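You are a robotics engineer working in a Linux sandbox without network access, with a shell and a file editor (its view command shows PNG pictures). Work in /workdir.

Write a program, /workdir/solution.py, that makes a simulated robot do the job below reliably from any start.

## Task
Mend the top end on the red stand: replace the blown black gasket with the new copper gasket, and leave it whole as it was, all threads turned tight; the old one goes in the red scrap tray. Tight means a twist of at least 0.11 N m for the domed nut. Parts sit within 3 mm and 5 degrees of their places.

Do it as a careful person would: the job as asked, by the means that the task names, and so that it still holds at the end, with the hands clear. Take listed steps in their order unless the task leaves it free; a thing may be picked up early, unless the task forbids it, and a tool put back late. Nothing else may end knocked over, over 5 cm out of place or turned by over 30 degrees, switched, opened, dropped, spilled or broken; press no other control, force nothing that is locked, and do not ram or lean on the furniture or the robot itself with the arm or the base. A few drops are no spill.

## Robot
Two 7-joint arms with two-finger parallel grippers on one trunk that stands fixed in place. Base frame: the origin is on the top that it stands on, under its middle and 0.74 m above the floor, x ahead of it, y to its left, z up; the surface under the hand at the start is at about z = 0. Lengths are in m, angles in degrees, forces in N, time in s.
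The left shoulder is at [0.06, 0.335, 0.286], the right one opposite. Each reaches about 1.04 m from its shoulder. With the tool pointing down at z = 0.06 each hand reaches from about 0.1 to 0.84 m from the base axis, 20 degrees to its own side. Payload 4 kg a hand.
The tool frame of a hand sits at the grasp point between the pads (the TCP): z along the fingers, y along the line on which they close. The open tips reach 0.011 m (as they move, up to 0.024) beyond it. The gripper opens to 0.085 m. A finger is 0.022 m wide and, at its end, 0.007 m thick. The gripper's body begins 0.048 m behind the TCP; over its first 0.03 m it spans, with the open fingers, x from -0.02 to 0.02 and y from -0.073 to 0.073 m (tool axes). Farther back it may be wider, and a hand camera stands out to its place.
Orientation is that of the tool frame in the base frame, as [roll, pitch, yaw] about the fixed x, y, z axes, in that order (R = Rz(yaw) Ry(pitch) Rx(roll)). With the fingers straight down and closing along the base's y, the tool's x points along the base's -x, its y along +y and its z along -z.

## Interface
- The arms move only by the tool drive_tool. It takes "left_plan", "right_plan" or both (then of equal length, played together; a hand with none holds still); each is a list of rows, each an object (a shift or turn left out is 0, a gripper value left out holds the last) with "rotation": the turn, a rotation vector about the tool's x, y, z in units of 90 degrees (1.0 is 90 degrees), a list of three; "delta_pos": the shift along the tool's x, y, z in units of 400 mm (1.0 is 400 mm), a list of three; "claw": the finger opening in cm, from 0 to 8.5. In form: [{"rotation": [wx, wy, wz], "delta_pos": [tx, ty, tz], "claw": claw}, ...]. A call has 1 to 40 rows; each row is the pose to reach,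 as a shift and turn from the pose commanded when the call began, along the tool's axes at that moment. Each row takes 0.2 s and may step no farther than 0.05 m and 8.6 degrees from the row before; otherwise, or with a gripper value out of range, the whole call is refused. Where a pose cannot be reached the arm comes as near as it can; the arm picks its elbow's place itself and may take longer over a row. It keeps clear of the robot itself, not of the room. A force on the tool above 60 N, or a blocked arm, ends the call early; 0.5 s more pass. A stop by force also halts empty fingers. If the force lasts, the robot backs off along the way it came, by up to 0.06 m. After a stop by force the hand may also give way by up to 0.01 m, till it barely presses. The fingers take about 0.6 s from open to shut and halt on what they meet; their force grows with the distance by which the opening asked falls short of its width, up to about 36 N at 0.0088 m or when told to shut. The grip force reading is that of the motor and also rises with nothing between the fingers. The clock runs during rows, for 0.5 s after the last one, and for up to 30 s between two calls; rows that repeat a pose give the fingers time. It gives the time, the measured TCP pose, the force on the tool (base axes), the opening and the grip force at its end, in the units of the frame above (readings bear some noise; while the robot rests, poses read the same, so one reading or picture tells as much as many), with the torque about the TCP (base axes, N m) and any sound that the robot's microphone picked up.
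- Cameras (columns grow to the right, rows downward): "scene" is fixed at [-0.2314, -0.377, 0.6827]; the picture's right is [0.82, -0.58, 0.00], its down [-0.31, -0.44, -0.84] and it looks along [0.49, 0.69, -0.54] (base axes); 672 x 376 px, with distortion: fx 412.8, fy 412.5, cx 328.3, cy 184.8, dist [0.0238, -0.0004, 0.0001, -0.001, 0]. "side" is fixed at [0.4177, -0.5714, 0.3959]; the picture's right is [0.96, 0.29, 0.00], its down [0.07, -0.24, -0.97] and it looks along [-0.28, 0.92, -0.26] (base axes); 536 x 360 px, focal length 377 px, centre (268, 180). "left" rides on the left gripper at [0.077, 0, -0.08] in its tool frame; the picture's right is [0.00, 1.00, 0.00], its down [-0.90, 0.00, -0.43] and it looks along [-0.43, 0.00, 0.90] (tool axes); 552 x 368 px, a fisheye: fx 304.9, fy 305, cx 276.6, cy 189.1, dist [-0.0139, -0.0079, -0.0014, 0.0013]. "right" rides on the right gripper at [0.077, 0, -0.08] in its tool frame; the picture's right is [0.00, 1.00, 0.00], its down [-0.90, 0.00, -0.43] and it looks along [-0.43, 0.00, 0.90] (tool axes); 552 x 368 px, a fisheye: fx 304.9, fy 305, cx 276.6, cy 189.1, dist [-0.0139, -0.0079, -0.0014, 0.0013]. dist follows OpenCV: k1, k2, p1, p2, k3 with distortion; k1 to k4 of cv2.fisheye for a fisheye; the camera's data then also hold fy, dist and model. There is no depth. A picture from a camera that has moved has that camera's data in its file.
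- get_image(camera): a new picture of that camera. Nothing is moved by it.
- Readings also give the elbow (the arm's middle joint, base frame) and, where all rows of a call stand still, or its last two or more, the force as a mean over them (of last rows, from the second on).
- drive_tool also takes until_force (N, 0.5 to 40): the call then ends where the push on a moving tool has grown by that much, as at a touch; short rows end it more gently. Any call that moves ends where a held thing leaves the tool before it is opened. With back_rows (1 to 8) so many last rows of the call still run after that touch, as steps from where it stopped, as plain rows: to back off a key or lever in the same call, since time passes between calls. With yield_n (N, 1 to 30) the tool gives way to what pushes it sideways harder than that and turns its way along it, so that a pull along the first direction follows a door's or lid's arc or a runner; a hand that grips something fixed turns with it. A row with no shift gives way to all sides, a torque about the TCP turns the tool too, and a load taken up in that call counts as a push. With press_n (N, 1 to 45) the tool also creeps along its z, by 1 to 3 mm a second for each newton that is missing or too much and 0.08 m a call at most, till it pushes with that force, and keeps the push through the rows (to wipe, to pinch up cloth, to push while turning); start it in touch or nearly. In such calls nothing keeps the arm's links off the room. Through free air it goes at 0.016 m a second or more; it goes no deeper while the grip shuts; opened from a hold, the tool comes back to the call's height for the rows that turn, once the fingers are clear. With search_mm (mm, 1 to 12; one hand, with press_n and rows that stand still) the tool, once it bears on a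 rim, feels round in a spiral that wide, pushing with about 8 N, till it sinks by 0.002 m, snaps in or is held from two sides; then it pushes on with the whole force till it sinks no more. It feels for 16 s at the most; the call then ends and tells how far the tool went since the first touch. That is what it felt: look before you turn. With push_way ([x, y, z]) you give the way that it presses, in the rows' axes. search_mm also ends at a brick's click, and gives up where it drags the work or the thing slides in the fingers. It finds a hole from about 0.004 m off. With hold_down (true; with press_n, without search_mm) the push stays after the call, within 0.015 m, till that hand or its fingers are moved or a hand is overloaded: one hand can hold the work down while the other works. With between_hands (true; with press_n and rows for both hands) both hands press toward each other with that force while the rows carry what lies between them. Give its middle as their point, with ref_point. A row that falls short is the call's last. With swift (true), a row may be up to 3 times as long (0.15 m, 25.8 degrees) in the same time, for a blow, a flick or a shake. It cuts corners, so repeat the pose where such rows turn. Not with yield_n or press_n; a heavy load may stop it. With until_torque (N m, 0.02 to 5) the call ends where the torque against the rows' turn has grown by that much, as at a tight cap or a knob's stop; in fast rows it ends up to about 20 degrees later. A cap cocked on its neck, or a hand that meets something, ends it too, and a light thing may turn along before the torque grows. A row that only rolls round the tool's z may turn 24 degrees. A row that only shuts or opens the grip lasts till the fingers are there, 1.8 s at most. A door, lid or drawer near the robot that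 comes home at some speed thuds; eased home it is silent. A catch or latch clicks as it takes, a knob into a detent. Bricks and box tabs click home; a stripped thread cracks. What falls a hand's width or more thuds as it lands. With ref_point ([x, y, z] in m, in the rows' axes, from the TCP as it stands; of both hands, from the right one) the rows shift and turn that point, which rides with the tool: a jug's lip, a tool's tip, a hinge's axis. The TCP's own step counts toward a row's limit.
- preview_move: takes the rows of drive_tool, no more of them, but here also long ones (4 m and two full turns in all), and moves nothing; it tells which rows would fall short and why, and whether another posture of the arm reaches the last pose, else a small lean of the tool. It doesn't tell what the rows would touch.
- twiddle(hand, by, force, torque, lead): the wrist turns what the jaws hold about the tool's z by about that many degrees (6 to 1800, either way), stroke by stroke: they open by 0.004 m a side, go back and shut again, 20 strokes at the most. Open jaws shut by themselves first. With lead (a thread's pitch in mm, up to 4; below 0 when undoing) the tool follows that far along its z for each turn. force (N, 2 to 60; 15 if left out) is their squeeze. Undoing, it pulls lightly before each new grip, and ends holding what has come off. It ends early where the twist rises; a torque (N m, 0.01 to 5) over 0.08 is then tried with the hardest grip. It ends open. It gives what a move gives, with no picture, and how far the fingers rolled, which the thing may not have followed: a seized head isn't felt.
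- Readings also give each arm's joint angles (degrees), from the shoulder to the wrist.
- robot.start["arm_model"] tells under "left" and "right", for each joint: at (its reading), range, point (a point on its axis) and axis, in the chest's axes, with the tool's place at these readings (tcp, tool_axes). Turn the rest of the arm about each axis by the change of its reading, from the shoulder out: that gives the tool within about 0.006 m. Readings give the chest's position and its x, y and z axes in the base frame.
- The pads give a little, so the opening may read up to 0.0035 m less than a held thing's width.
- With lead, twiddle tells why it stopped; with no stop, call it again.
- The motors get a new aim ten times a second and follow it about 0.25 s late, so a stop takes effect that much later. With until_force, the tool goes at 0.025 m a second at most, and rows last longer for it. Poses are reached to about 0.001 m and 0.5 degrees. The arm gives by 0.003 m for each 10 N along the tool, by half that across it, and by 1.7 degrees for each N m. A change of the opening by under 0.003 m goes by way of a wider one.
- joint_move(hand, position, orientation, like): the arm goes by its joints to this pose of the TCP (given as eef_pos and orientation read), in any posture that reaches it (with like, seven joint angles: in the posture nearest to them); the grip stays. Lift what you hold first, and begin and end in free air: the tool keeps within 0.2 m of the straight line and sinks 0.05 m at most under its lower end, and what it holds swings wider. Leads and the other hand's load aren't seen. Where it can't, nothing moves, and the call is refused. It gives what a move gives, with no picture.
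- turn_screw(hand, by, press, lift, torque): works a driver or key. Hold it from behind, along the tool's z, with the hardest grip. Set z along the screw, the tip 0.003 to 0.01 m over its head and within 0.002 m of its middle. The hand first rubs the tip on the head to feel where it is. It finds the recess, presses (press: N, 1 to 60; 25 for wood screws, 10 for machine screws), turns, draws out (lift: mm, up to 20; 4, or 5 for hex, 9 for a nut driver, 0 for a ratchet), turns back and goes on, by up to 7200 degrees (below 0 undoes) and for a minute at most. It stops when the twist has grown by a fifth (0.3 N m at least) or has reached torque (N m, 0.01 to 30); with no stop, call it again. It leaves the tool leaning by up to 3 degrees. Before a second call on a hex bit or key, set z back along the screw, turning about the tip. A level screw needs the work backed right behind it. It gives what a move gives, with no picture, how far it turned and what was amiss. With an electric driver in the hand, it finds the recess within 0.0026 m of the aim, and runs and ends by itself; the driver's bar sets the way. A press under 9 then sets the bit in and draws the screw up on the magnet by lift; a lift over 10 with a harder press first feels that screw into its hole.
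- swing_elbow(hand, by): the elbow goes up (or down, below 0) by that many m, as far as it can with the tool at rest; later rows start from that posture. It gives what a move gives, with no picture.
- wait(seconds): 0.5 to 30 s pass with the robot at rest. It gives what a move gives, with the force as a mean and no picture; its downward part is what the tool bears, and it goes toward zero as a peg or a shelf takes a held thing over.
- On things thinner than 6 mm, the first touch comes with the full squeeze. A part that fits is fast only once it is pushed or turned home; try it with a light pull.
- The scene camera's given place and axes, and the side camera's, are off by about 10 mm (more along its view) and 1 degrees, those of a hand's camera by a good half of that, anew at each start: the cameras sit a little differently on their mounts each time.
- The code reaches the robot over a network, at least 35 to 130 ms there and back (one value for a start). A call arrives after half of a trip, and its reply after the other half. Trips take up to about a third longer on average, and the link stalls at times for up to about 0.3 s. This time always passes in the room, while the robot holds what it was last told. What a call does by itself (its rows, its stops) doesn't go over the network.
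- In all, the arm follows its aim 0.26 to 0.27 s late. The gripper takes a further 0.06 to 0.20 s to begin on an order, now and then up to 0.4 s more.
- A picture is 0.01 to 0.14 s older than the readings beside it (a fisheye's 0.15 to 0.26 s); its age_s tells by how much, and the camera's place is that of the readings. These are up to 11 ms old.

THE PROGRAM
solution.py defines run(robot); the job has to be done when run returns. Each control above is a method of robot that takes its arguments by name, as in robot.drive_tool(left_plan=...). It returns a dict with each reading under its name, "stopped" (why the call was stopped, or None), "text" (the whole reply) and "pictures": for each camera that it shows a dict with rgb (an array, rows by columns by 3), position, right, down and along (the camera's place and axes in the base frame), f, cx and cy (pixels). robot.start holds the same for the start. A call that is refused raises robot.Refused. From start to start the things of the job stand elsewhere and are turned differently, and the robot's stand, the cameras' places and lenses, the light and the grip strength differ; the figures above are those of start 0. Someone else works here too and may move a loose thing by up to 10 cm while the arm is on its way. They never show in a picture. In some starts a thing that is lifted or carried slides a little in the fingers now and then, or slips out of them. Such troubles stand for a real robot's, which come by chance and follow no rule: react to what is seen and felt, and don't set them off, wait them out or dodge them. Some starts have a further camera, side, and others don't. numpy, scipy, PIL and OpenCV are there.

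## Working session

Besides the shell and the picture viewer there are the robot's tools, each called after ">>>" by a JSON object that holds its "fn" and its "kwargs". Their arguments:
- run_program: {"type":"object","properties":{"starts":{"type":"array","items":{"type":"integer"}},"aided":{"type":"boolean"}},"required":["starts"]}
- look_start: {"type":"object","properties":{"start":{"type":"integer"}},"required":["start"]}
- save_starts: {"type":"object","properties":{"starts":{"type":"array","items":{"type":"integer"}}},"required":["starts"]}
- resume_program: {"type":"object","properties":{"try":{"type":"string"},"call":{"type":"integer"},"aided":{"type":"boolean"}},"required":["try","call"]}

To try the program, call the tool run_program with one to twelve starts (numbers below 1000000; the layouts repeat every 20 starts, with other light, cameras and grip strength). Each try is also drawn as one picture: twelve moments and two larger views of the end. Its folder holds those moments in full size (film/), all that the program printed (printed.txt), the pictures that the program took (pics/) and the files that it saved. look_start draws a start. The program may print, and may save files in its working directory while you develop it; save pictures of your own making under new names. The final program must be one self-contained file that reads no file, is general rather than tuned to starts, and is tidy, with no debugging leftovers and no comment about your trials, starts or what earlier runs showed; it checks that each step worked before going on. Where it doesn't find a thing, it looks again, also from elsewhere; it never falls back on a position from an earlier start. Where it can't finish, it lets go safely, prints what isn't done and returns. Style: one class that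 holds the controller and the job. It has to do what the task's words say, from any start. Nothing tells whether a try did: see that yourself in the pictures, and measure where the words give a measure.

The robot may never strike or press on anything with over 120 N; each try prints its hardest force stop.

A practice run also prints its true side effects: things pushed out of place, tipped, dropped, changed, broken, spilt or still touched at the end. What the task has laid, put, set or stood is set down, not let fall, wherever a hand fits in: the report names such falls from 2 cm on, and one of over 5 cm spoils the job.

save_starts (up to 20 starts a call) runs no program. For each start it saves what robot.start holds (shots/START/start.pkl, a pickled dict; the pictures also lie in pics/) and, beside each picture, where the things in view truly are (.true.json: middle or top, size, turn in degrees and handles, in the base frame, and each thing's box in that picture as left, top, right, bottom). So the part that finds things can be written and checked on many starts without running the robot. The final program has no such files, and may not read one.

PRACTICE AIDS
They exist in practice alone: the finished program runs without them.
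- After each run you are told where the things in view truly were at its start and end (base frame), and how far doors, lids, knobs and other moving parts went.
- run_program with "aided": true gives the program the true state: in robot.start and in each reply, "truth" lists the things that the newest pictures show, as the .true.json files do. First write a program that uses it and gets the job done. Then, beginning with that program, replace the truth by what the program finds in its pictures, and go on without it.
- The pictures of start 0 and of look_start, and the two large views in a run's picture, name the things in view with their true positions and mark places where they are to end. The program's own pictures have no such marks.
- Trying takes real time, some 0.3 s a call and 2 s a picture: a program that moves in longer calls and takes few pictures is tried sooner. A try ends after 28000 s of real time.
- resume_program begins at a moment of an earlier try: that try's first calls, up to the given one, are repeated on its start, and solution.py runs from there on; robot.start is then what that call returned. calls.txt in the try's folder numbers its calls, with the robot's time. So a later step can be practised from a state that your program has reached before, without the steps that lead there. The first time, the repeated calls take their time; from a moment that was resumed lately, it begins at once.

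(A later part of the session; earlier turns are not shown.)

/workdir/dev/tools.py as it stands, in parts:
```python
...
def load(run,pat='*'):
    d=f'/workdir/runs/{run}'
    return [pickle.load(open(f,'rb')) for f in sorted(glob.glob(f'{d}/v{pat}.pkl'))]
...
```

>>> {"fn": "run_program", "kwargs": {"starts": [133,120,121,122,124,126,127,128,131,136,137,139], "aided": true}}

```text
start 133: the program ran to its end; ended at 864 s after 483 calls; force stops 0; side effects: blown gasket was dropped, not set down; blown black gasket was let fall 23 cm into its place; picture: runs/024_start133/film.png
truly, at the start (base frame, m): new copper gasket middle [0.405, -0.081, 0.021], turned -99.0 degrees; finned cylinder head middle [0.284, 0.108, 0.129], turned -90.0 degrees; camshaft middle [0.285, 0.115, 0.151], turned -90.0 degrees; rocker carrier middle [0.285, 0.105, 0.162], turned -90.0 degrees; domed nut middle [0.261, 0.134, 0.182], turned -90.0 degrees; domed nut middle [0.309, 0.134, 0.182], turned -90.0 degrees; domed nut middle [0.261, 0.076, 0.182], turned -90.0 degrees; domed nut middle [0.309, 0.076, 0.182], turned -90.0 degrees; blown black gasket middle [0.285, 0.095, 0.097], turned -90.0 degrees; scrap tray top [0.272, -0.085, 0.004], turned -90.0 degrees; steel parts pan middle [0.415, 0.28, 0.008], turned -90.0 degrees; top end leaflet middle [0.603, 0.129, 0.133], turned -86.0 degrees; wooden gasket rest middle [0.408, -0.066, 0.01], turned -99.0 degrees; red scrap tray middle [0.272, -0.085, 0.012], turned -90.0 degrees; long steel sleeve middle [0.275, -0.255, 0.02], turned -90.0 degrees; black starter ratchet middle [0.35, -0.25, 0.005], turned -90.0 degrees
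truly, at the end (base frame, m): new copper gasket middle [0.284, 0.094, 0.097], turned -90.0 degrees; finned cylinder head middle [0.283, 0.109, 0.129], turned -90.0 degrees; camshaft middle [0.284, 0.115, 0.151], turned -90.0 degrees; rocker carrier middle [0.285, 0.105, 0.162], turned -89.0 degrees; domed nut middle [0.189, 0.22, 0.009], turned -166.0 degrees; domed nut middle [0.336, 0.249, 0.009], turned 120.0 degrees; domed nut middle [0.169, -0.013, 0.009], turned -74.0 degrees; domed nut middle [0.384, 0.021, 0.009], turned -135.0 degrees; blown black gasket middle [0.29, -0.096, 0.005], turned -47.0 degrees; scrap tray top [0.282, -0.074, 0.004], turned -87.0 degrees; red scrap tray middle [0.282, -0.074, 0.012], turned -87.0 degrees; wooden gasket rest middle [0.408, -0.066, 0.01], turned -99.0 degrees; steel parts pan middle [0.415, 0.28, 0.008], turned -90.0 degrees; top end leaflet middle [0.603, 0.129, 0.133], turned -86.0 degrees; beige shorts middle [0.138, 0.611, 0.028], its own corners (two of the hem, then the upper outer ends) [[0.063, 0.603, 0.001], [0.153, 0.704, 0.002], [0.103, 0.661, 0.023], [0.237, 0.65, 0.001]], the middle of its top edge [0.199, 0.665, 0.017], 20% lying open; long steel sleeve middle [0.275, -0.255, 0.02], turned -90.0 degrees
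old ok {'old gasket': 0}
new ok
head ok

start 120: the program ran to its end; ended at 272 s after 90 calls; force stops 0; side effects: none; picture: runs/024_start120/film.png
truly, at the start (base frame, m): new copper gasket middle [0.328, 0.023, 0.021], turned -78.0 degrees; finned cylinder head middle [0.184, 0.208, 0.129], turned -90.0 degrees; camshaft middle [0.185, 0.215, 0.151], turned -90.0 degrees; rocker carrier middle [0.185, 0.205, 0.162], turned -90.0 degrees; domed nut middle [0.161, 0.234, 0.182], turned -90.0 degrees; domed nut middle [0.209, 0.234, 0.182], turned -90.0 degrees; domed nut middle [0.161, 0.176, 0.182], turned -90.0 degrees; domed nut middle [0.209, 0.176, 0.182], turned -90.0 degrees; blown black gasket middle [0.185, 0.195, 0.097], turned -90.0 degrees; scrap tray top [0.172, 0.015, 0.004], turned -90.0 degrees; top end leaflet middle [0.511, 0.147, 0.133], turned -94.0 degrees; wooden gasket rest middle [0.325, 0.038, 0.01], turned -78.0 degrees; ramp plate middle [0.35, -0.15, 0.007], turned -90.0 degrees
truly, at the end (base frame, m): new copper gasket middle [0.328, 0.023, 0.021], turned -78.0 degrees; finned cylinder head middle [0.184, 0.208, 0.129], turned -90.0 degrees; camshaft middle [0.185, 0.215, 0.151], turned -90.0 degrees; rocker carrier middle [0.185, 0.205, 0.162], turned -90.0 degrees; domed nut middle [0.09, 0.209, 0.009], turned -168.0 degrees; domed nut middle [0.209, 0.234, 0.182], turned -90.0 degrees; domed nut middle [0.161, 0.176, 0.182], turned -90.0 degrees; domed nut middle [0.282, 0.114, 0.009], turned -150.0 degrees; blown black gasket middle [0.185, 0.195, 0.097], turned -90.0 degrees; scrap tray top [0.172, 0.015, 0.004], turned -90.0 degrees; beige shorts middle [0.038, 0.711, 0.028], its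 own corners (two of the hem, then the upper outer ends) [[-0.037, 0.703, 0.001], [0.053, 0.804, 0.002], [0.003, 0.761, 0.023], [0.137, 0.75, 0.001]], the middle of its top edge [0.099, 0.765, 0.017], 20% lying open
RuntimeError('the arm fell short of its aim')

start 121: the program ran to its end; ended at 817 s after 376 calls; force stops 0; side effects: none; picture: runs/024_start121/film.png
truly, at the start (base frame, m): new copper gasket middle [0.415, -0.07, 0.021], turned -90.0 degrees; finned cylinder head middle [0.284, 0.108, 0.129], turned -90.0 degrees; camshaft middle [0.285, 0.115, 0.151], turned -90.0 degrees; rocker carrier middle [0.285, 0.105, 0.162], turned -90.0 degrees; domed nut middle [0.261, 0.134, 0.182], turned -90.0 degrees; domed nut middle [0.309, 0.134, 0.182], turned -90.0 degrees; domed nut middle [0.261, 0.076, 0.182], turned -90.0 degrees; domed nut middle [0.309, 0.076, 0.182], turned -90.0 degrees; blown black gasket middle [0.285, 0.095, 0.097], turned -90.0 degrees; scrap tray top [0.281, -0.058, 0.004], turned -99.0 degrees; steel parts pan middle [0.415, 0.28, 0.008], turned -90.0 degrees; top end leaflet middle [0.596, 0.035, 0.133], turned -86.0 degrees
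truly, at the end (base frame, m): new copper gasket middle [0.285, 0.095, 0.097], turned -90.0 degrees; finned cylinder head middle [0.285, 0.108, 0.129], turned -90.0 degrees; camshaft middle [0.286, 0.114, 0.151], turned -90.0 degrees; rocker carrier middle [0.285, 0.105, 0.162], turned -90.0 degrees; domed nut middle [0.19, 0.223, 0.009], turned -165.0 degrees; domed nut middle [0.415, 0.176, 0.009], turned -150.0 degrees; domed nut middle [0.173, -0.011, 0.009], turned -75.0 degrees; domed nut middle [0.398, 0.028, 0.009], turned -135.0 degrees; blown black gasket middle [0.282, -0.05, 0.005], turned -99.0 degrees; scrap tray top [0.279, -0.058, 0.004], turned -100.0 degrees; red scrap tray middle [0.279, -0.058, 0.012], turned -100.0 degrees; wooden gasket rest middle [0.415, -0.055, 0.01], turned -90.0 degrees; steel parts pan middle [0.415, 0.28, 0.008], turned -90.0 degrees; top end leaflet middle [0.596, 0.035, 0.133], turned -86.0 degrees; beige shorts middle [0.138, 0.611, 0.028], its own corners (two of the hem, then the upper outer ends) [[0.063, 0.603, 0.001], [0.153, 0.704, 0.002], [0.103, 0.661, 0.023], [0.237, 0.65, 0.001]], the middle of its top edge [0.199, 0.665, 0.017], 20% lying open; long steel sleeve middle [0.275, -0.255, 0.02], turned -90.0 degrees
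old ok {'old gasket': 0}
new ok
head ok

start 122: the program ran to its end; ended at 901 s after 449 calls; force stops 0; side effects: camshaft on the floor; head nut on the floor; blown gasket was dropped, not set down; blown black gasket was let fall 21 cm into its place; picture: runs/024_start122/film.png
truly, at the start (base frame, m): new copper gasket middle [0.308, 0.114, 0.021], turned -104.0 degrees; finned cylinder head middle [0.184, 0.209, 0.129], turned -90.0 degrees; camshaft middle [0.185, 0.215, 0.151], turned -90.0 degrees; rocker carrier middle [0.185, 0.205, 0.162], turned -90.0 degrees; domed nut middle [0.161, 0.234, 0.182], turned -90.0 degrees; domed nut middle [0.209, 0.234, 0.182], turned -90.0 degrees; domed nut middle [0.161, 0.176, 0.182], turned -90.0 degrees; domed nut middle [0.209, 0.176, 0.182], turned -90.0 degrees; blown black gasket middle [0.185, 0.195, 0.097], turned -90.0 degrees; scrap tray top [0.172, 0.015, 0.004], turned -90.0 degrees; top end leaflet middle [0.502, 0.215, 0.133], turned -95.0 degrees; wooden gasket rest middle [0.312, 0.129, 0.01], turned -104.0 degrees; red scrap tray middle [0.172, 0.015, 0.012], turned -90.0 degrees; steel parts pan middle [0.315, 0.38, 0.008], turned -90.0 degrees; ramp plate middle [0.35, -0.15, 0.007], turned -90.0 degrees; black starter ratchet middle [0.25, -0.15, 0.005], turned -90.0 degrees
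truly, at the end (base frame, m): new copper gasket middle [0.185, 0.194, 0.097], turned -90.0 degrees; finned cylinder head middle [0.03, 0.181, 0.028], turned -122.0 degrees; camshaft middle [-0.221, 0.305, -0.723], turned -78.0 degrees; rocker carrier middle [0.186, 0.206, 0.122], turned -90.0 degrees; domed nut middle [-1.211, -1.197, -0.733], turned 84.0 degrees; domed nut middle [0.301, 0.28, 0.009], turned 15.0 degrees; domed nut middle [0.074, 0.119, 0.009], turned 30.0 degrees; domed nut middle [0.281, -0.02, 0.009], turned 0.0 degrees; blown black gasket middle [0.158, 0.009, 0.005], turned -110.0 degrees; scrap tray top [0.172, 0.015, 0.004], turned -90.0 degrees; wooden gasket rest middle [0.312, 0.129, 0.01], turned -104.0 degrees; red scrap tray middle [0.172, 0.015, 0.012], turned -90.0 degrees; steel parts pan middle [0.315, 0.38, 0.008], turned -90.0 degrees; top end leaflet middle [0.502, 0.215, 0.133], turned -95.0 degrees; beige shorts middle [0.037, 0.711, 0.028], its own corners (two of the hem, then the upper outer ends) [[-0.037, 0.703, 0.001], [0.053, 0.804, 0.002], [0.003, 0.761, 0.023], [0.137, 0.75, 0.001]], the middle of its top edge [0.099, 0.765, 0.017], 20% lying open
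old ok {'old gasket': 1}
new ok
RuntimeError('there is no free place on the bench')

start 124: the program ran to its end; ended at 692 s after 322 calls; force stops 0; side effects: blown gasket was dropped, not set down; blown black gasket was let fall 20 cm into its place; picture: runs/024_start124/film.png
truly, at the start (base frame, m): new copper gasket middle [0.313, -0.055, 0.021], turned -88.0 degrees; finned cylinder head middle [0.184, 0.108, 0.129], turned -90.0 degrees; camshaft middle [0.185, 0.115, 0.151], turned -90.0 degrees; rocker carrier middle [0.185, 0.105, 0.162], turned -90.0 degrees; domed nut middle [0.161, 0.134, 0.182], turned -90.0 degrees; domed nut middle [0.209, 0.134, 0.182], turned -90.0 degrees; domed nut middle [0.161, 0.076, 0.182], turned -90.0 degrees; domed nut middle [0.209, 0.076, 0.182], turned -90.0 degrees; blown black gasket middle [0.185, 0.095, 0.097], turned -90.0 degrees; scrap tray top [0.172, -0.085, 0.004], turned -90.0 degrees; top end leaflet middle [0.501, 0.054, 0.133], turned -85.0 degrees; steel parts pan middle [0.315, 0.28, 0.008], turned -90.0 degrees; wooden gasket rest middle [0.313, -0.039, 0.01], turned -88.0 degrees
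truly, at the end (base frame, m): new copper gasket middle [0.331, -0.041, 0.021], turned -75.0 degrees; finned cylinder head middle [0.317, 0.107, 0.032], turned -90.0 degrees; camshaft middle [0.318, 0.113, 0.054], turned -90.0 degrees; rocker carrier middle [0.318, 0.104, 0.065], turned -90.0 degrees; domed nut middle [0.057, 0.189, 0.009], turned -165.0 degrees; domed nut middle [0.221, 0.228, 0.009], turned 30.0 degrees; domed nut middle [0.054, 0.133, 0.009], turned 30.0 degrees; domed nut middle [0.39, -0.051, 0.009], turned 120.0 degrees; blown black gasket middle [0.352, -0.012, 0.022], turned 143.0 degrees; scrap tray top [0.172, -0.085, 0.004], turned -90.0 degrees; top end leaflet middle [0.501, 0.054, 0.133], turned -85.0 degrees; wooden gasket rest middle [0.312, -0.04, 0.01], turned -88.0 degrees; red scrap tray middle [0.172, -0.085, 0.012], turned -90.0 degrees; steel parts pan middle [0.315, 0.28, 0.008], turned -90.0 degrees; beige shorts middle [0.038, 0.611, 0.028], its own corners (two of the hem, then the upper outer ends) [[-0.037, 0.603, 0.001], [0.053, 0.704, 0.002], [0.003, 0.661, 0.023], [0.137, 0.65, 0.001]], the middle of its top edge [0.099, 0.665, 0.017], 20% lying open; ramp plate middle [0.35, -0.25, 0.007], turned -90.0 degrees
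RuntimeError('the old gasket does not get into the tray')

start 126: the program ran to its end; ended at 663 s after 267 calls; force stops 0; side effects: blown gasket was dropped, not set down; blown black gasket was let fall 10 cm into its place; picture: runs/024_start126/film.png
truly, at the start (base frame, m): new copper gasket middle [0.318, 0.024, 0.021], turned -97.0 degrees; finned cylinder head middle [0.184, 0.159, 0.129], turned -90.0 degrees; camshaft middle [0.185, 0.165, 0.151], turned -90.0 degrees; rocker carrier middle [0.185, 0.155, 0.162], turned -90.0 degrees; domed nut middle [0.161, 0.184, 0.182], turned -90.0 degrees; domed nut middle [0.209, 0.184, 0.182], turned -90.0 degrees; domed nut middle [0.161, 0.126, 0.182], turned -90.0 degrees; domed nut middle [0.209, 0.126, 0.182], turned -90.0 degrees; blown black gasket middle [0.185, 0.145, 0.097], turned -90.0 degrees; scrap tray top [0.172, -0.035, 0.004], turned -90.0 degrees; top end leaflet middle [0.496, 0.204, 0.133], turned -94.0 degrees; wooden gasket rest middle [0.32, 0.04, 0.01], turned -97.0 degrees; red scrap tray middle [0.172, -0.035, 0.012], turned -90.0 degrees; ramp plate middle [0.35, -0.2, 0.007], turned -90.0 degrees; steel parts pan middle [0.315, 0.33, 0.008], turned -90.0 degrees; black starter ratchet middle [0.25, -0.2, 0.005], turned -90.0 degrees
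truly, at the end (base frame, m): new copper gasket middle [0.318, 0.024, 0.021], turned -97.0 degrees; finned cylinder head middle [0.318, 0.163, 0.032], turned -90.0 degrees; camshaft middle [0.319, 0.169, 0.054], turned -90.0 degrees; rocker carrier middle [0.319, 0.159, 0.065], turned -90.0 degrees; domed nut middle [0.057, 0.188, 0.009], turned -165.0 degrees; domed nut middle [0.237, 0.295, 0.009], turned -45.0 degrees; domed nut middle [0.054, 0.134, 0.009], turned 30.0 degrees; domed nut middle [0.392, -0.05, 0.009], turned 119.0 degrees; blown black gasket middle [0.188, 0.144, 0.168], turned -90.0 degrees; scrap tray top [0.172, -0.035, 0.004], turned -90.0 degrees; beige shorts middle [0.037, 0.661, 0.028], its own corners (two of the hem, then the upper outer ends) [[-0.037, 0.653, 0.001], [0.053, 0.754, 0.002], [0.003, 0.711, 0.023], [0.137, 0.7, 0.001]], the middle of its top edge [0.099, 0.715, 0.017], 20% lying open
RuntimeError('the old gasket is nowhere to be seen')

start 127: the program ran to its end; ended at 757 s after 360 calls; force stops 0; side effects: camshaft on the floor; rocker carrier on the floor; picture: runs/024_start127/film.png
truly, at the start (base frame, m): new copper gasket middle [0.412, 0.085, 0.021], turned -90.0 degrees; finned cylinder head middle [0.284, 0.209, 0.129], turned -90.0 degrees; camshaft middle [0.285, 0.215, 0.151], turned -90.0 degrees; rocker carrier middle [0.285, 0.205, 0.162], turned -90.0 degrees; domed nut middle [0.261, 0.234, 0.182], turned -90.0 degrees; domed nut middle [0.309, 0.234, 0.182], turned -90.0 degrees; domed nut middle [0.261, 0.176, 0.182], turned -90.0 degrees; domed nut middle [0.309, 0.176, 0.182], turned -90.0 degrees; blown black gasket middle [0.285, 0.195, 0.097], turned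 -90.0 degrees; scrap tray top [0.272, 0.015, 0.004], turned -90.0 degrees; top end leaflet middle [0.585, 0.192, 0.133], turned -91.0 degrees; wooden gasket rest middle [0.412, 0.1, 0.01], turned -90.0 degrees
truly, at the end (base frame, m): new copper gasket middle [0.286, 0.195, 0.097], turned -90.0 degrees; finned cylinder head middle [0.088, 0.18, 0.028], turned -103.0 degrees; camshaft middle [-0.544, 0.208, -0.723], turned 151.0 degrees; rocker carrier middle [-0.993, 0.306, -0.715], turned -172.0 degrees; domed nut middle [0.221, 0.318, 0.009], turned 45.0 degrees; domed nut middle [0.392, 0.251, 0.009], turned -90.0 degrees; domed nut middle [0.166, 0.088, 0.009], turned -74.0 degrees; domed nut middle [0.416, 0.184, 0.009], turned -166.0 degrees; blown black gasket middle [0.273, 0.024, 0.005], turned -91.0 degrees; scrap tray top [0.272, 0.015, 0.004], turned -90.0 degrees; wooden gasket rest middle [0.412, 0.1, 0.01], turned -90.0 degrees; steel parts pan middle [0.415, 0.38, 0.008], turned -90.0 degrees; top end leaflet middle [0.585, 0.192, 0.133], turned -91.0 degrees; red scrap tray middle [0.272, 0.015, 0.012], turned -90.0 degrees; beige shorts middle [0.137, 0.711, 0.028], its own corners (two of the hem, then the upper outer ends) [[0.063, 0.703, 0.001], [0.153, 0.804, 0.002], [0.103, 0.761, 0.023], [0.237, 0.75, 0.001]], the middle of its top edge [0.199, 0.765, 0.017], 20% lying open
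old ok {'old gasket': 2}
new ok
RuntimeError('the head is out of reach')

start 128: the program ran to its end; ended at 777 s after 327 calls; force stops 0; side effects: none; picture: runs/024_start128/film.png
truly, at the start (base frame, m): new copper gasket middle [0.315, 0.127, 0.021], turned -95.0 degrees; finned cylinder head middle [0.184, 0.259, 0.129], turned -90.0 degrees; camshaft middle [0.185, 0.265, 0.151], turned -90.0 degrees; rocker carrier middle [0.185, 0.255, 0.162], turned -90.0 degrees; domed nut middle [0.161, 0.284, 0.182], turned -90.0 degrees; domed nut middle [0.209, 0.284, 0.182], turned -90.0 degrees; domed nut middle [0.161, 0.226, 0.182], turned -90.0 degrees; domed nut middle [0.209, 0.226, 0.182], turned -90.0 degrees; blown black gasket middle [0.185, 0.245, 0.097], turned -90.0 degrees; scrap tray top [0.172, 0.065, 0.004], turned -90.0 degrees; top end leaflet middle [0.498, 0.257, 0.133], turned -89.0 degrees; wooden gasket rest middle [0.317, 0.142, 0.01], turned -95.0 degrees; ramp plate middle [0.35, -0.1, 0.007], turned -90.0 degrees; black starter ratchet middle [0.25, -0.1, 0.005], turned -90.0 degrees; red scrap tray middle [0.172, 0.065, 0.012], turned -90.0 degrees; long steel sleeve middle [0.175, -0.105, 0.02], turned -90.0 degrees
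truly, at the end (base frame, m): new copper gasket middle [0.185, 0.237, 0.183], turned -72.0 degrees; finned cylinder head middle [0.315, 0.268, 0.032], turned -90.0 degrees; camshaft middle [0.316, 0.274, 0.054], turned -90.0 degrees; rocker carrier middle [0.316, 0.264, 0.065], turned -90.0 degrees; domed nut middle [0.075, 0.188, 0.009], turned 120.0 degrees; domed nut middle [0.028, 0.187, 0.009], turned 150.0 degrees; domed nut middle [0.054, 0.134, 0.009], turned -90.0 degrees; domed nut middle [0.378, 0.021, 0.009], turned 90.0 degrees; blown black gasket middle [0.174, 0.072, 0.005], turned -90.0 degrees; scrap tray top [0.172, 0.065, 0.004], turned -90.0 degrees; beige shorts middle [0.037, 0.761, 0.028], its own corners (two of the hem, then the upper outer ends) [[-0.037, 0.753, 0.001], [0.053, 0.854, 0.002], [0.003, 0.811, 0.023], [0.137, 0.8, 0.001]], the middle of its top edge [0.099, 0.815, 0.017], 20% lying open; red scrap tray middle [0.172, 0.065, 0.012], turned -90.0 degrees
old ok {'old gasket': 2}
RuntimeError('the new gasket is nowhere to be seen')

start 131: the program ran to its end; ended at 704 s after 311 calls; force stops 0; side effects: none; picture: runs/024_start131/film.png
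truly, at the start (base frame, m): new copper gasket middle [0.415, -0.05, 0.021], turned -100.0 degrees; finned cylinder head middle [0.284, 0.159, 0.129], turned -90.0 degrees; camshaft middle [0.285, 0.165, 0.151], turned -90.0 degrees; rocker carrier middle [0.285, 0.155, 0.162], turned -90.0 degrees; domed nut middle [0.261, 0.184, 0.182], turned -90.0 degrees; domed nut middle [0.309, 0.184, 0.182], turned -90.0 degrees; domed nut middle [0.261, 0.126, 0.182], turned -90.0 degrees; domed nut middle [0.309, 0.126, 0.182], turned -90.0 degrees; blown black gasket middle [0.285, 0.145, 0.097], turned -90.0 degrees; scrap tray top [0.272, -0.035, 0.004], turned -90.0 degrees; steel parts pan middle [0.415, 0.33, 0.008], turned -90.0 degrees; top end leaflet middle [0.587, 0.115, 0.133], turned -90.0 degrees; wooden gasket rest middle [0.418, -0.035, 0.01], turned -100.0 degrees; folded grey shorts middle [0.442, 0.662, 0.024], turned 1.0 degrees; ramp plate middle [0.45, -0.2, 0.007], turned -90.0 degrees; black starter ratchet middle [0.35, -0.2, 0.005], turned -90.0 degrees
truly, at the end (base frame, m): new copper gasket middle [0.379, 0.037, 0.014], turned -91.0 degrees; finned cylinder head middle [0.416, 0.157, 0.032], turned -90.0 degrees; camshaft middle [0.417, 0.164, 0.054], turned -90.0 degrees; rocker carrier middle [0.417, 0.154, 0.065], turned -90.0 degrees; domed nut middle [0.189, 0.269, 0.009], turned -45.0 degrees; domed nut middle [0.324, 0.284, 0.009], turned 75.0 degrees; domed nut middle [0.169, 0.037, 0.009], turned -75.0 degrees; domed nut middle [0.38, 0.053, 0.009], turned 14.0 degrees; blown black gasket middle [0.27, -0.025, 0.005], turned -90.0 degrees; scrap tray top [0.271, -0.035, 0.004], turned -89.0 degrees; wooden gasket rest middle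 [0.42, -0.035, 0.01], turned -99.0 degrees; red scrap tray middle [0.271, -0.035, 0.012], turned -89.0 degrees; top end leaflet middle [0.587, 0.115, 0.133], turned -90.0 degrees; black starter ratchet middle [0.35, -0.2, 0.005], turned -90.0 degrees; long steel sleeve middle [0.275, -0.205, 0.02], turned -90.0 degrees; ramp plate middle [0.45, -0.2, 0.007], turned -90.0 degrees
old ok {'old gasket': 2}
RuntimeError('the new gasket does not go onto its seat')

start 136: the program ran to its end; ended at 750 s after 348 calls; force stops 0; side effects: none; picture: runs/024_start136/film.png
truly, at the start (base frame, m): new copper gasket middle [0.346, 0.028, 0.021], turned -92.0 degrees; finned cylinder head middle [0.234, 0.209, 0.129], turned -90.0 degrees; camshaft middle [0.235, 0.215, 0.151], turned -90.0 degrees; rocker carrier middle [0.235, 0.205, 0.162], turned -90.0 degrees; domed nut middle [0.211, 0.234, 0.182], turned -90.0 degrees; domed nut middle [0.259, 0.234, 0.182], turned -90.0 degrees; domed nut middle [0.211, 0.176, 0.182], turned -90.0 degrees; domed nut middle [0.259, 0.176, 0.182], turned -90.0 degrees; blown black gasket middle [0.235, 0.195, 0.097], turned -90.0 degrees; scrap tray top [0.222, 0.015, 0.004], turned -90.0 degrees; top end leaflet middle [0.529, 0.251, 0.133], turned -90.0 degrees; wooden gasket rest middle [0.347, 0.043, 0.01], turned -92.0 degrees; steel parts pan middle [0.365, 0.38, 0.008], turned -90.0 degrees; folded grey shorts middle [0.392, 0.712, 0.024], turned 1.0 degrees; ramp plate middle [0.4, -0.15, 0.007], turned -90.0 degrees; folded grey shorts middle [0.406, 0.705, 0.008], turned -1.0 degrees
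truly, at the end (base frame, m): new copper gasket middle [0.234, 0.196, 0.097], turned -90.0 degrees; finned cylinder head middle [0.233, 0.208, 0.129], turned -89.0 degrees; camshaft middle [0.234, 0.215, 0.151], turned -89.0 degrees; rocker carrier middle [0.235, 0.205, 0.162], turned -91.0 degrees; domed nut middle [0.104, 0.192, 0.009], turned -165.0 degrees; domed nut middle [0.224, 0.319, 0.009], turned 0.0 degrees; domed nut middle [0.118, 0.095, 0.009], turned -76.0 degrees; domed nut middle [0.329, 0.124, 0.009], turned -150.0 degrees; blown black gasket middle [0.222, 0.023, 0.005], turned -90.0 degrees; scrap tray top [0.222, 0.015, 0.004], turned -90.0 degrees; red scrap tray middle [0.222, 0.015, 0.012], turned -90.0 degrees; wooden gasket rest middle [0.347, 0.043, 0.01], turned -92.0 degrees; steel parts pan middle [0.365, 0.38, 0.008], turned -90.0 degrees; top end leaflet middle [0.529, 0.251, 0.133], turned -90.0 degrees; beige shorts middle [0.087, 0.711, 0.028], its own corners (two of the hem, then the upper outer ends) [[0.013, 0.703, 0.001], [0.103, 0.804, 0.002], [0.053, 0.761, 0.023], [0.187, 0.75, 0.001]], the middle of its top edge [0.149, 0.765, 0.017], 20% lying open; long steel sleeve middle [0.225, -0.155, 0.02], turned -90.0 degrees
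old ok {'old gasket': 2}
new ok
head ok

start 137: the program ran to its end; ended at 721 s after 316 calls; force stops 0; side effects: blown gasket was dropped, not set down; blown black gasket was let fall 23 cm into its place; picture: runs/024_start137/film.png
truly, at the start (base frame, m): new copper gasket middle [0.306, -0.109, 0.021], turned -101.0 degrees; finned cylinder head middle [0.184, 0.109, 0.129], turned -90.0 degrees; camshaft middle [0.185, 0.115, 0.151], turned -90.0 degrees; rocker carrier middle [0.185, 0.105, 0.162], turned -90.0 degrees; domed nut middle [0.161, 0.134, 0.182], turned -90.0 degrees; domed nut middle [0.209, 0.134, 0.182], turned -90.0 degrees; domed nut middle [0.161, 0.076, 0.182], turned -90.0 degrees; domed nut middle [0.209, 0.076, 0.182], turned -90.0 degrees; blown black gasket middle [0.185, 0.095, 0.097], turned -90.0 degrees; scrap tray top [0.172, -0.085, 0.004], turned -90.0 degrees; top end leaflet middle [0.496, 0.034, 0.133], turned -87.0 degrees; steel parts pan middle [0.315, 0.28, 0.008], turned -90.0 degrees; wooden gasket rest middle [0.309, -0.094, 0.01], turned -101.0 degrees
truly, at the end (base frame, m): new copper gasket middle [0.292, -0.115, 0.021], turned -103.0 degrees; finned cylinder head middle [0.317, 0.107, 0.032], turned -89.0 degrees; camshaft middle [0.318, 0.113, 0.054], turned -89.0 degrees; rocker carrier middle [0.319, 0.104, 0.065], turned -89.0 degrees; domed nut middle [0.057, 0.189, 0.009], turned -165.0 degrees; domed nut middle [0.222, 0.225, 0.009], turned 30.0 degrees; domed nut middle [0.054, 0.131, 0.009], turned 30.0 degrees; domed nut middle [0.282, -0.006, 0.009], turned -165.0 degrees; blown black gasket middle [0.364, -0.091, 0.014], turned -80.0 degrees; scrap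 tray top [0.172, -0.085, 0.004], turned -90.0 degrees; top end leaflet middle [0.496, 0.034, 0.133], turned -87.0 degrees; wooden gasket rest middle [0.31, -0.096, 0.01], turned -102.0 degrees; ramp plate middle [0.35, -0.25, 0.007], turned -90.0 degrees; black starter ratchet middle [0.25, -0.25, 0.005], turned -90.0 degrees; red scrap tray middle [0.172, -0.085, 0.012], turned -90.0 degrees; long steel sleeve middle [0.175, -0.255, 0.02], turned -90.0 degrees
RuntimeError('the old gasket does not get into the tray')

start 139: the program ran to its end; ended at 622 s after 229 calls; force stops 0; side effects: blown gasket was dropped, not set down; blown black gasket was let fall 20 cm into its place; picture: runs/024_start139/film.png
truly, at the start (base frame, m): new copper gasket middle [0.389, -0.083, 0.021], turned -73.0 degrees; finned cylinder head middle [0.234, 0.108, 0.129], turned -90.0 degrees; camshaft middle [0.235, 0.115, 0.151], turned -90.0 degrees; rocker carrier middle [0.235, 0.105, 0.162], turned -90.0 degrees; domed nut middle [0.211, 0.134, 0.182], turned -90.0 degrees; domed nut middle [0.259, 0.134, 0.182], turned -90.0 degrees; domed nut middle [0.211, 0.076, 0.182], turned -90.0 degrees; domed nut middle [0.259, 0.076, 0.182], turned -90.0 degrees; blown black gasket middle [0.235, 0.095, 0.097], turned -90.0 degrees; scrap tray top [0.222, -0.085, 0.004], turned -90.0 degrees; steel parts pan middle [0.365, 0.28, 0.008], turned -90.0 degrees; top end leaflet middle [0.554, 0.035, 0.133], turned -90.0 degrees; wooden gasket rest middle [0.384, -0.069, 0.01], turned -73.0 degrees; red scrap tray middle [0.222, -0.085, 0.012], turned -90.0 degrees
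truly, at the end (base frame, m): new copper gasket middle [0.389, -0.083, 0.021], turned -73.0 degrees; finned cylinder head middle [0.365, 0.106, 0.032], turned -90.0 degrees; camshaft middle [0.366, 0.113, 0.054], turned -90.0 degrees; rocker carrier middle [0.366, 0.102, 0.065], turned -90.0 degrees; domed nut middle [0.118, 0.199, 0.009], turned -151.0 degrees; domed nut middle [0.284, 0.244, 0.009], turned -45.0 degrees; domed nut middle [0.127, 0.1, 0.009], turned 91.0 degrees; domed nut middle [0.331, 0.003, 0.009], turned -136.0 degrees; blown black gasket middle [0.271, 0.063, 0.081], turned -50.0 degrees; scrap tray top [0.222, -0.085, 0.004], turned -90.0 degrees; beige shorts middle [0.088, 0.611, 0.028], its own corners (two of the hem, then the upper outer ends) [[0.013, 0.603, 0.001], [0.103, 0.704, 0.002], [0.053, 0.661, 0.023], [0.187, 0.65, 0.001]], the middle of its top edge [0.149, 0.665, 0.017], 20% lying open; top end leaflet middle [0.554, 0.035, 0.133], turned -90.0 degrees
RuntimeError('the old gasket is nowhere to be seen')
```

```bash
cd /workdir/dev; grep -n -B22 "RAISED" ../runs/024_start120/log.txt | sed -E 's/M\[[^]]*\] //; s/stopped in row ([0-9]+) \(right hand\): the (.{22}).*J/r\1 \2 J/' | cut -c1-210 | head -40; grep -A16 Traceback ../runs/024_start120/log.txt | grep "line" | cut -c1-100; grep -h "^DROP" ../runs/024*/log.txt | wc -l
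```

```text
62-#68 172.5 unscrew<take_from_stud n13 [160.9,233.9,201.1] h112.8 F[-2.8,1.0,-3.2] o15.9 g39.7    J[54.1,54.3,-63.0,65.7,46.7,84.6,4.1]
63-#69 180.1 unscrew<take_from_stud n20 [161.3,233.3,201.3] h112.6 F[-3.0,-3.3,-1.8] o15.9 g39.7    J[51.6,59.9,-75.9,65.9,57.2,90.5,-1.4]
64-#70 187.8 unscrew<take_from_stud n20 [160.9,234.0,202.7] h112.7 F[-2.1,-3.2,-2.8] o15.4 g39.8    J[51.9,59.9,-75.9,65.6,57.3,90.8,-1.3]
65-#71 195.8 unscrew<take_from_stud n20 [161.1,234.0,202.7] h112.6 F[-2.7,-0.3,-2.6] o15.4 g39.7    J[51.7,60.0,-75.9,65.4,57.0,90.8,-1.1]
66-#72 203.5 unscrew<take_from_stud n20 [161.4,233.2,203.9] h112.4 F[-1.8,-0.3,-3.0] o14.0 g39.1    J[51.6,59.6,-75.7,65.9,56.8,90.4,-1.3]
67-#73 210.3 unscrew<take_from_stud n20 [161.0,233.9,203.9] h112.7 F[-4.3,-2.9,-3.5] o14.0 g39.6    J[51.9,59.9,-75.9,65.4,57.1,91.0,-1.1]
68-#74 218.1 unscrew<take_from_stud n20 [161.0,234.1,204.9] h112.6 F[-4.4,-3.7,-3.1] o14.0 g39.9    J[51.9,59.8,-75.9,65.1,56.8,91.1,-0.9]
69-#75 225.8 unscrew<take_from_stud n20 [161.3,233.3,205.3] h112.5 F[-2.7,-4.7,-2.0] o14.0 g39.6    J[51.8,59.6,-75.7,65.3,56.7,91.0,-1.0]
70-#76 234.2 unscrew<take_from_stud n20 [161.0,233.9,206.1] h112.7 F[-3.1,-4.1,-2.5] o14.0 g39.8    J[52.0,59.6,-75.6,64.9,56.7,91.2,-0.7]
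71-#77 241.9 unscrew<take_from_stud n20 [161.1,233.5,206.5] h112.7 F[-3.4,-5.0,-3.0] o14.0 g40.3    J[51.9,59.5,-75.6,65.1,56.6,91.1,-0.8]
72-#78 243.1 feel<comes_off n4 [161.1,233.5,206.5] h112.8 F[-2.9,-3.4,-0.9] o14.0 g40.4 {'until_force': 5} STOP r3 force on the tool chan J[52.0,59.4,-75.4,65.0,56.4,91.1,-0.5]
73-  = comes_off(nut 2) -> False 
74-#79 251.0 unscrew<take_from_stud n20 [161.1,233.8,207.9] h112.7 F[-3.5,0.7,-3.3] o14.0 g40.0    J[51.8,59.2,-75.5,65.3,56.4,90.8,-0.7]
75-#80 252.1 feel<comes_off n4 [161.1,233.8,207.9] h112.6 F[-2.1,0.4,-1.4] o14.0 g39.8 {'until_force': 5} STOP r3 force on the tool chan J[51.9,59.1,-75.2,65.2,56.1,90.6,-0.7]
76-  = comes_off(nut 2) -> False 
77-#81 259.0 unscrew<take_from_stud n20 [161.6,233.6,208.8] h112.2 F[-1.0,0.3,0.5] o14.0 g40.3    J[51.8,59.0,-75.0,65.1,55.9,90.7,-0.8]
78-#82 260.4 feel<comes_off n4 [161.3,234.5,217.0] h112.2 F[-0.5,-0.2,-0.8] o14.0 g39.8 {'until_force': 5}   J[52.2,58.4,-75.0,63.9,55.4,91.6,-0.2]
79-  = comes_off(nut 2) -> True 
80-  = unscrew(nut 2 0.173) -> None 
81-  = take_from_stud(nut 2 0.173) -> True 
82-  = choose_spot([90.0,321.4,0.0] dict . 0) -> ([39.0,190.4,27.5] -60.000 0) 
83-#85 264.9 travel<set_down n35 [89.9,208.8,240.0] h12.2 F[0.2,0.3,-0.1] o14.0 g39.8    J[59.9,45.6,-57.5,70.0,37.4,83.0,-100.7]
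84:  = set_down RAISED RuntimeError('the arm fell short of its aim')
85:  = stand_nut RAISED RuntimeError('the arm fell short of its aim')
86:  = park_nut RAISED RuntimeError('the arm fell short of its aim')
  File "solution.py", line 1382, in run
  File "solution.py", line 863, in take_off_nuts
  File "solution.py", line 1351, in outer
  File "solution.py", line 847, in park_nut
  File "solution.py", line 1351, in outer
  File "solution.py", line 841, in stand_nut
30
```

```bash
cd /workdir/runs/024_start120; sed -n 80,92p calls.txt | cut -c1-420; grep -n "stow_left" log.txt | cut -c1-200; cd ..; grep -l "fell short" 0*/log.txt 0*/printed.txt
```

```text
80 252.1 s drive_tool
81 259.0 s drive_tool
82 260.4 s drive_tool
83 260.6 s preview_move
84 260.7 s preview_move
85 264.9 s drive_tool
86 265.6 s drive_tool
87 266.4 s drive_tool
88 267.6 s drive_tool
89 269.2 s drive_tool
90 272.3 s drive_tool
1:#1 5.2 stow_left_arm<survey n0 [459.9,0.3,382.7] h-180.0 F[-0.7,-0.4,-0.1] M[-0.02,0.01,0.02] o85.3 g0.0 {'hand': 'left'}   J[39.6,29.4,0.4,53.4,-0.2,97.2,140.7]
4:#6 13.0 stow_left_arm<measure_engine n0 [249.8,80.2,419.9] h-180.0 F[0.6,0.2,0.1] M[0.05,0.01,0.0] o85.3 g0.0 {'hand': 'left'}   J[62.6,19.7,-4.0,61.8,1.4,98.5,113.9]
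013_start27/log.txt
019_start108/log.txt
020_start116/log.txt
021_start112/log.txt
024_start120/log.txt
013_start27/printed.txt
019_start108/printed.txt
020_start116/printed.txt
021_start112/printed.txt
024_start120/printed.txt
```

View /workdir/runs/024_start120/film.png

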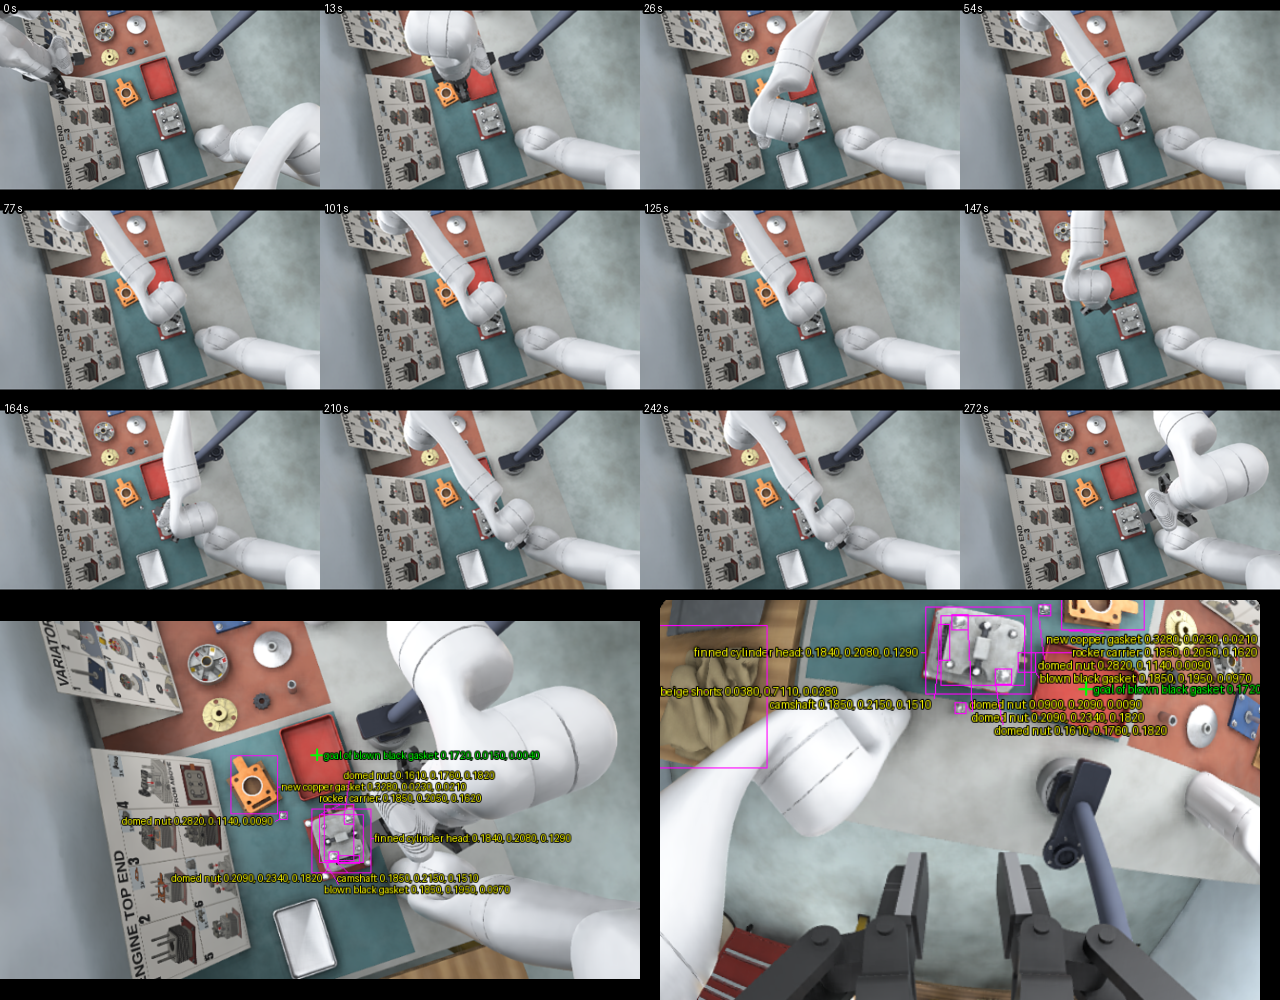

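```bash
cd /workdir/dev; cat > t33.py <<'EOF'
from t4 import *
import re,sys
run=sys.argv[1]; full={'old gasket':'blown black gasket','new gasket':'new copper gasket','head':'finned cylinder head'}
for d in sorted(glob.glob(f'/workdir/runs/{run}_start*')):
    s=d.split('_start')[1]; P=load(f'{run}_start{s}'); name=None; line=''
    for l in open(d+'/log.txt'):
        if l.startswith('DROP'):
            if line: print(line)
            name=re.match(r'DROP (\D+) \d',l).group(1); v=[np.array(eval(x)) for x in re.findall(r'(?<!/)\[[^]]*\]',l)]; E=v[-1]
            line=f'{s} {name[:4]} at {(v[0]-E).round().astype(int).tolist()} '; want=True
        elif name and 'PIC' in l and want:
            k=int(l.split()[1]); t=[x for x in P[k]['truth'] or [] if x['name']==full[name]]
            if t: t=t[0]; line+=f'-> P{k} {(np.array(t["centre"])*1000-E).round().astype(int).tolist()} yaw {t.get("turn",t.get("yaw"))} tilt {t.get("tilt")} '; want=False
        elif name and re.match(r'  = (take|lay_in_tray|lower_onto_studs)\(',l): line+=l[4:6]+('+' if 'True' in l else '-')+' '
        elif l.startswith('FAIL'): line+=l[18:60].strip()
    print(line)
print(t.keys())
EOF
python t33.py 024
```

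```text
'the arm fell short of its aim')
121 old  at [118, -75, 270] -> P17 [122, -86, 16] yaw -115.0 tilt 13 la- ta+ 
121 old  at [172, -173, 245] la- -> P23 [113, -291, 12] yaw -65.0 tilt 165 ta+ la+ ta+ 
121 new  at [-1, 0, 198] lo- -> P41 [-1, -10, 97] yaw -90.0 tilt 0 ta+ 
121 head at [-128, 1, 135] lo- 
121 head at [-129, -1, 198] -> P45 [-130, 2, 32] yaw -90.0 tilt 0 ta+ lo+ 
122 old  at [-13, -171, 178] la- -> P19 [-27, -197, 5] yaw -110.0 tilt 0 ta+ 
122 new  at [126, -82, 128] lo- -> P22 [123, -91, 21] yaw -105.0 tilt 0 ta+ 
122 new  at [126, -77, 220] lo- -> P25 [119, -103, 21] yaw -111.0 tilt 0 ta+ lo+ ta+ 
122 head at [-204, -62, 200] lo- -> P33 [-202, -63, 32] yaw -90.0 tilt 0 ta+ 
122 head at [-4, -1, 203] lo- -> P36 [-155, -25, 28] yaw -122.0 tilt 155 ta- ta- ta+ lo- 'there is no free place on the bench')
124 old  at [156, -153, 219] la- -> P19 [154, -142, 22] yaw 129.0 tilt 0 ta- ta- ta- ta- ta- ta- ta- ta- ta- 'the old gasket does not get into the tray
126 old  at [17, -14, 281] -> P20 [2, -11, 168] yaw -90.0 tilt 30 
126 old  at [154, -251, 263] -> P21 [2, -11, 168] yaw -90.0 tilt 30 la- 'the old gasket is nowhere to be seen')
127 new  at [92, -77, 223] lo- -> P24 [122, -114, 21] yaw -91.0 tilt 0 ta+ 
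127 new  at [1, 0, 197] lo- -> P27 [-2, -8, 183] yaw -94.0 tilt 0 ta+ lo+ ta+ 
127 head at [-129, -48, 202] lo- -> P35 [-152, -56, 34] yaw -89.0 tilt 3 ta+ 
127 head at [-43, -18, 203] lo- -> P38 [-196, -26, 28] yaw -103.0 tilt 155 'the head is out of reach')
128 new  at [-1, 0, 200] lo- -> P24 [1, -17, 183] yaw -72.0 tilt 0 'the new gasket is nowhere to be seen')
131 new  at [67, -98, 222] lo- -> P24 [83, -141, 15] yaw -90.0 tilt 23 ta- ta- ta- ta- ta- ta- ta- ta- ta- 'the new gasket does not go onto its seat'
133 old  at [-9, -170, 224] la- -> P19 [1, -208, 14] yaw -106.0 tilt 12 ta- ta- ta- ta- ta- ta- ta+ la- ta- ta+ 
133 old  at [6, -163, 226] la- -> P40 [5, -200, 5] yaw -47.0 tilt 0 ta+ 
133 new  at [122, -176, 181] lo- -> P43 [122, -195, 21] yaw -97.0 tilt 0 ta+ 
133 new  at [0, -1, 198] lo- -> P46 [0, -15, 183] yaw -96.0 tilt 0 ta+ lo+ ta+ 
133 head at [0, 0, 198] lo- -> P55 [-2, 5, 129] yaw -90.0 tilt 0 
136 new  at [-1, 0, 197] lo- -> P24 [-2, -9, 97] yaw -90.0 tilt 0 ta+ 
136 head at [132, -1, 204] lo- -> P28 [130, 0, 32] yaw -89.0 tilt 0 ta+ 
136 head at [133, -3, 201] lo- -> P31 [129, -3, 32] yaw -88.0 tilt 0 ta+ lo- ta+ lo+ 
137 old  at [153, -128, 265] -> P17 [181, -192, 15] yaw -96.0 tilt 23 la- ta- ta+ 
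137 old  at [184, -180, 270] -> P27 [179, -196, 14] yaw -78.0 tilt 18 la- ta- ta- ta- ta- ta- ta- ta- 'the old gasket does not get into the tray
139 old  at [58, -48, 276] -> P17 [36, -43, 81] yaw -50.0 tilt 44 la- 'the old gasket is nowhere to be seen')
dict_keys(['name', 'centre', 'size', 'yaw', 'tilt', 'foot_top_z'])
```

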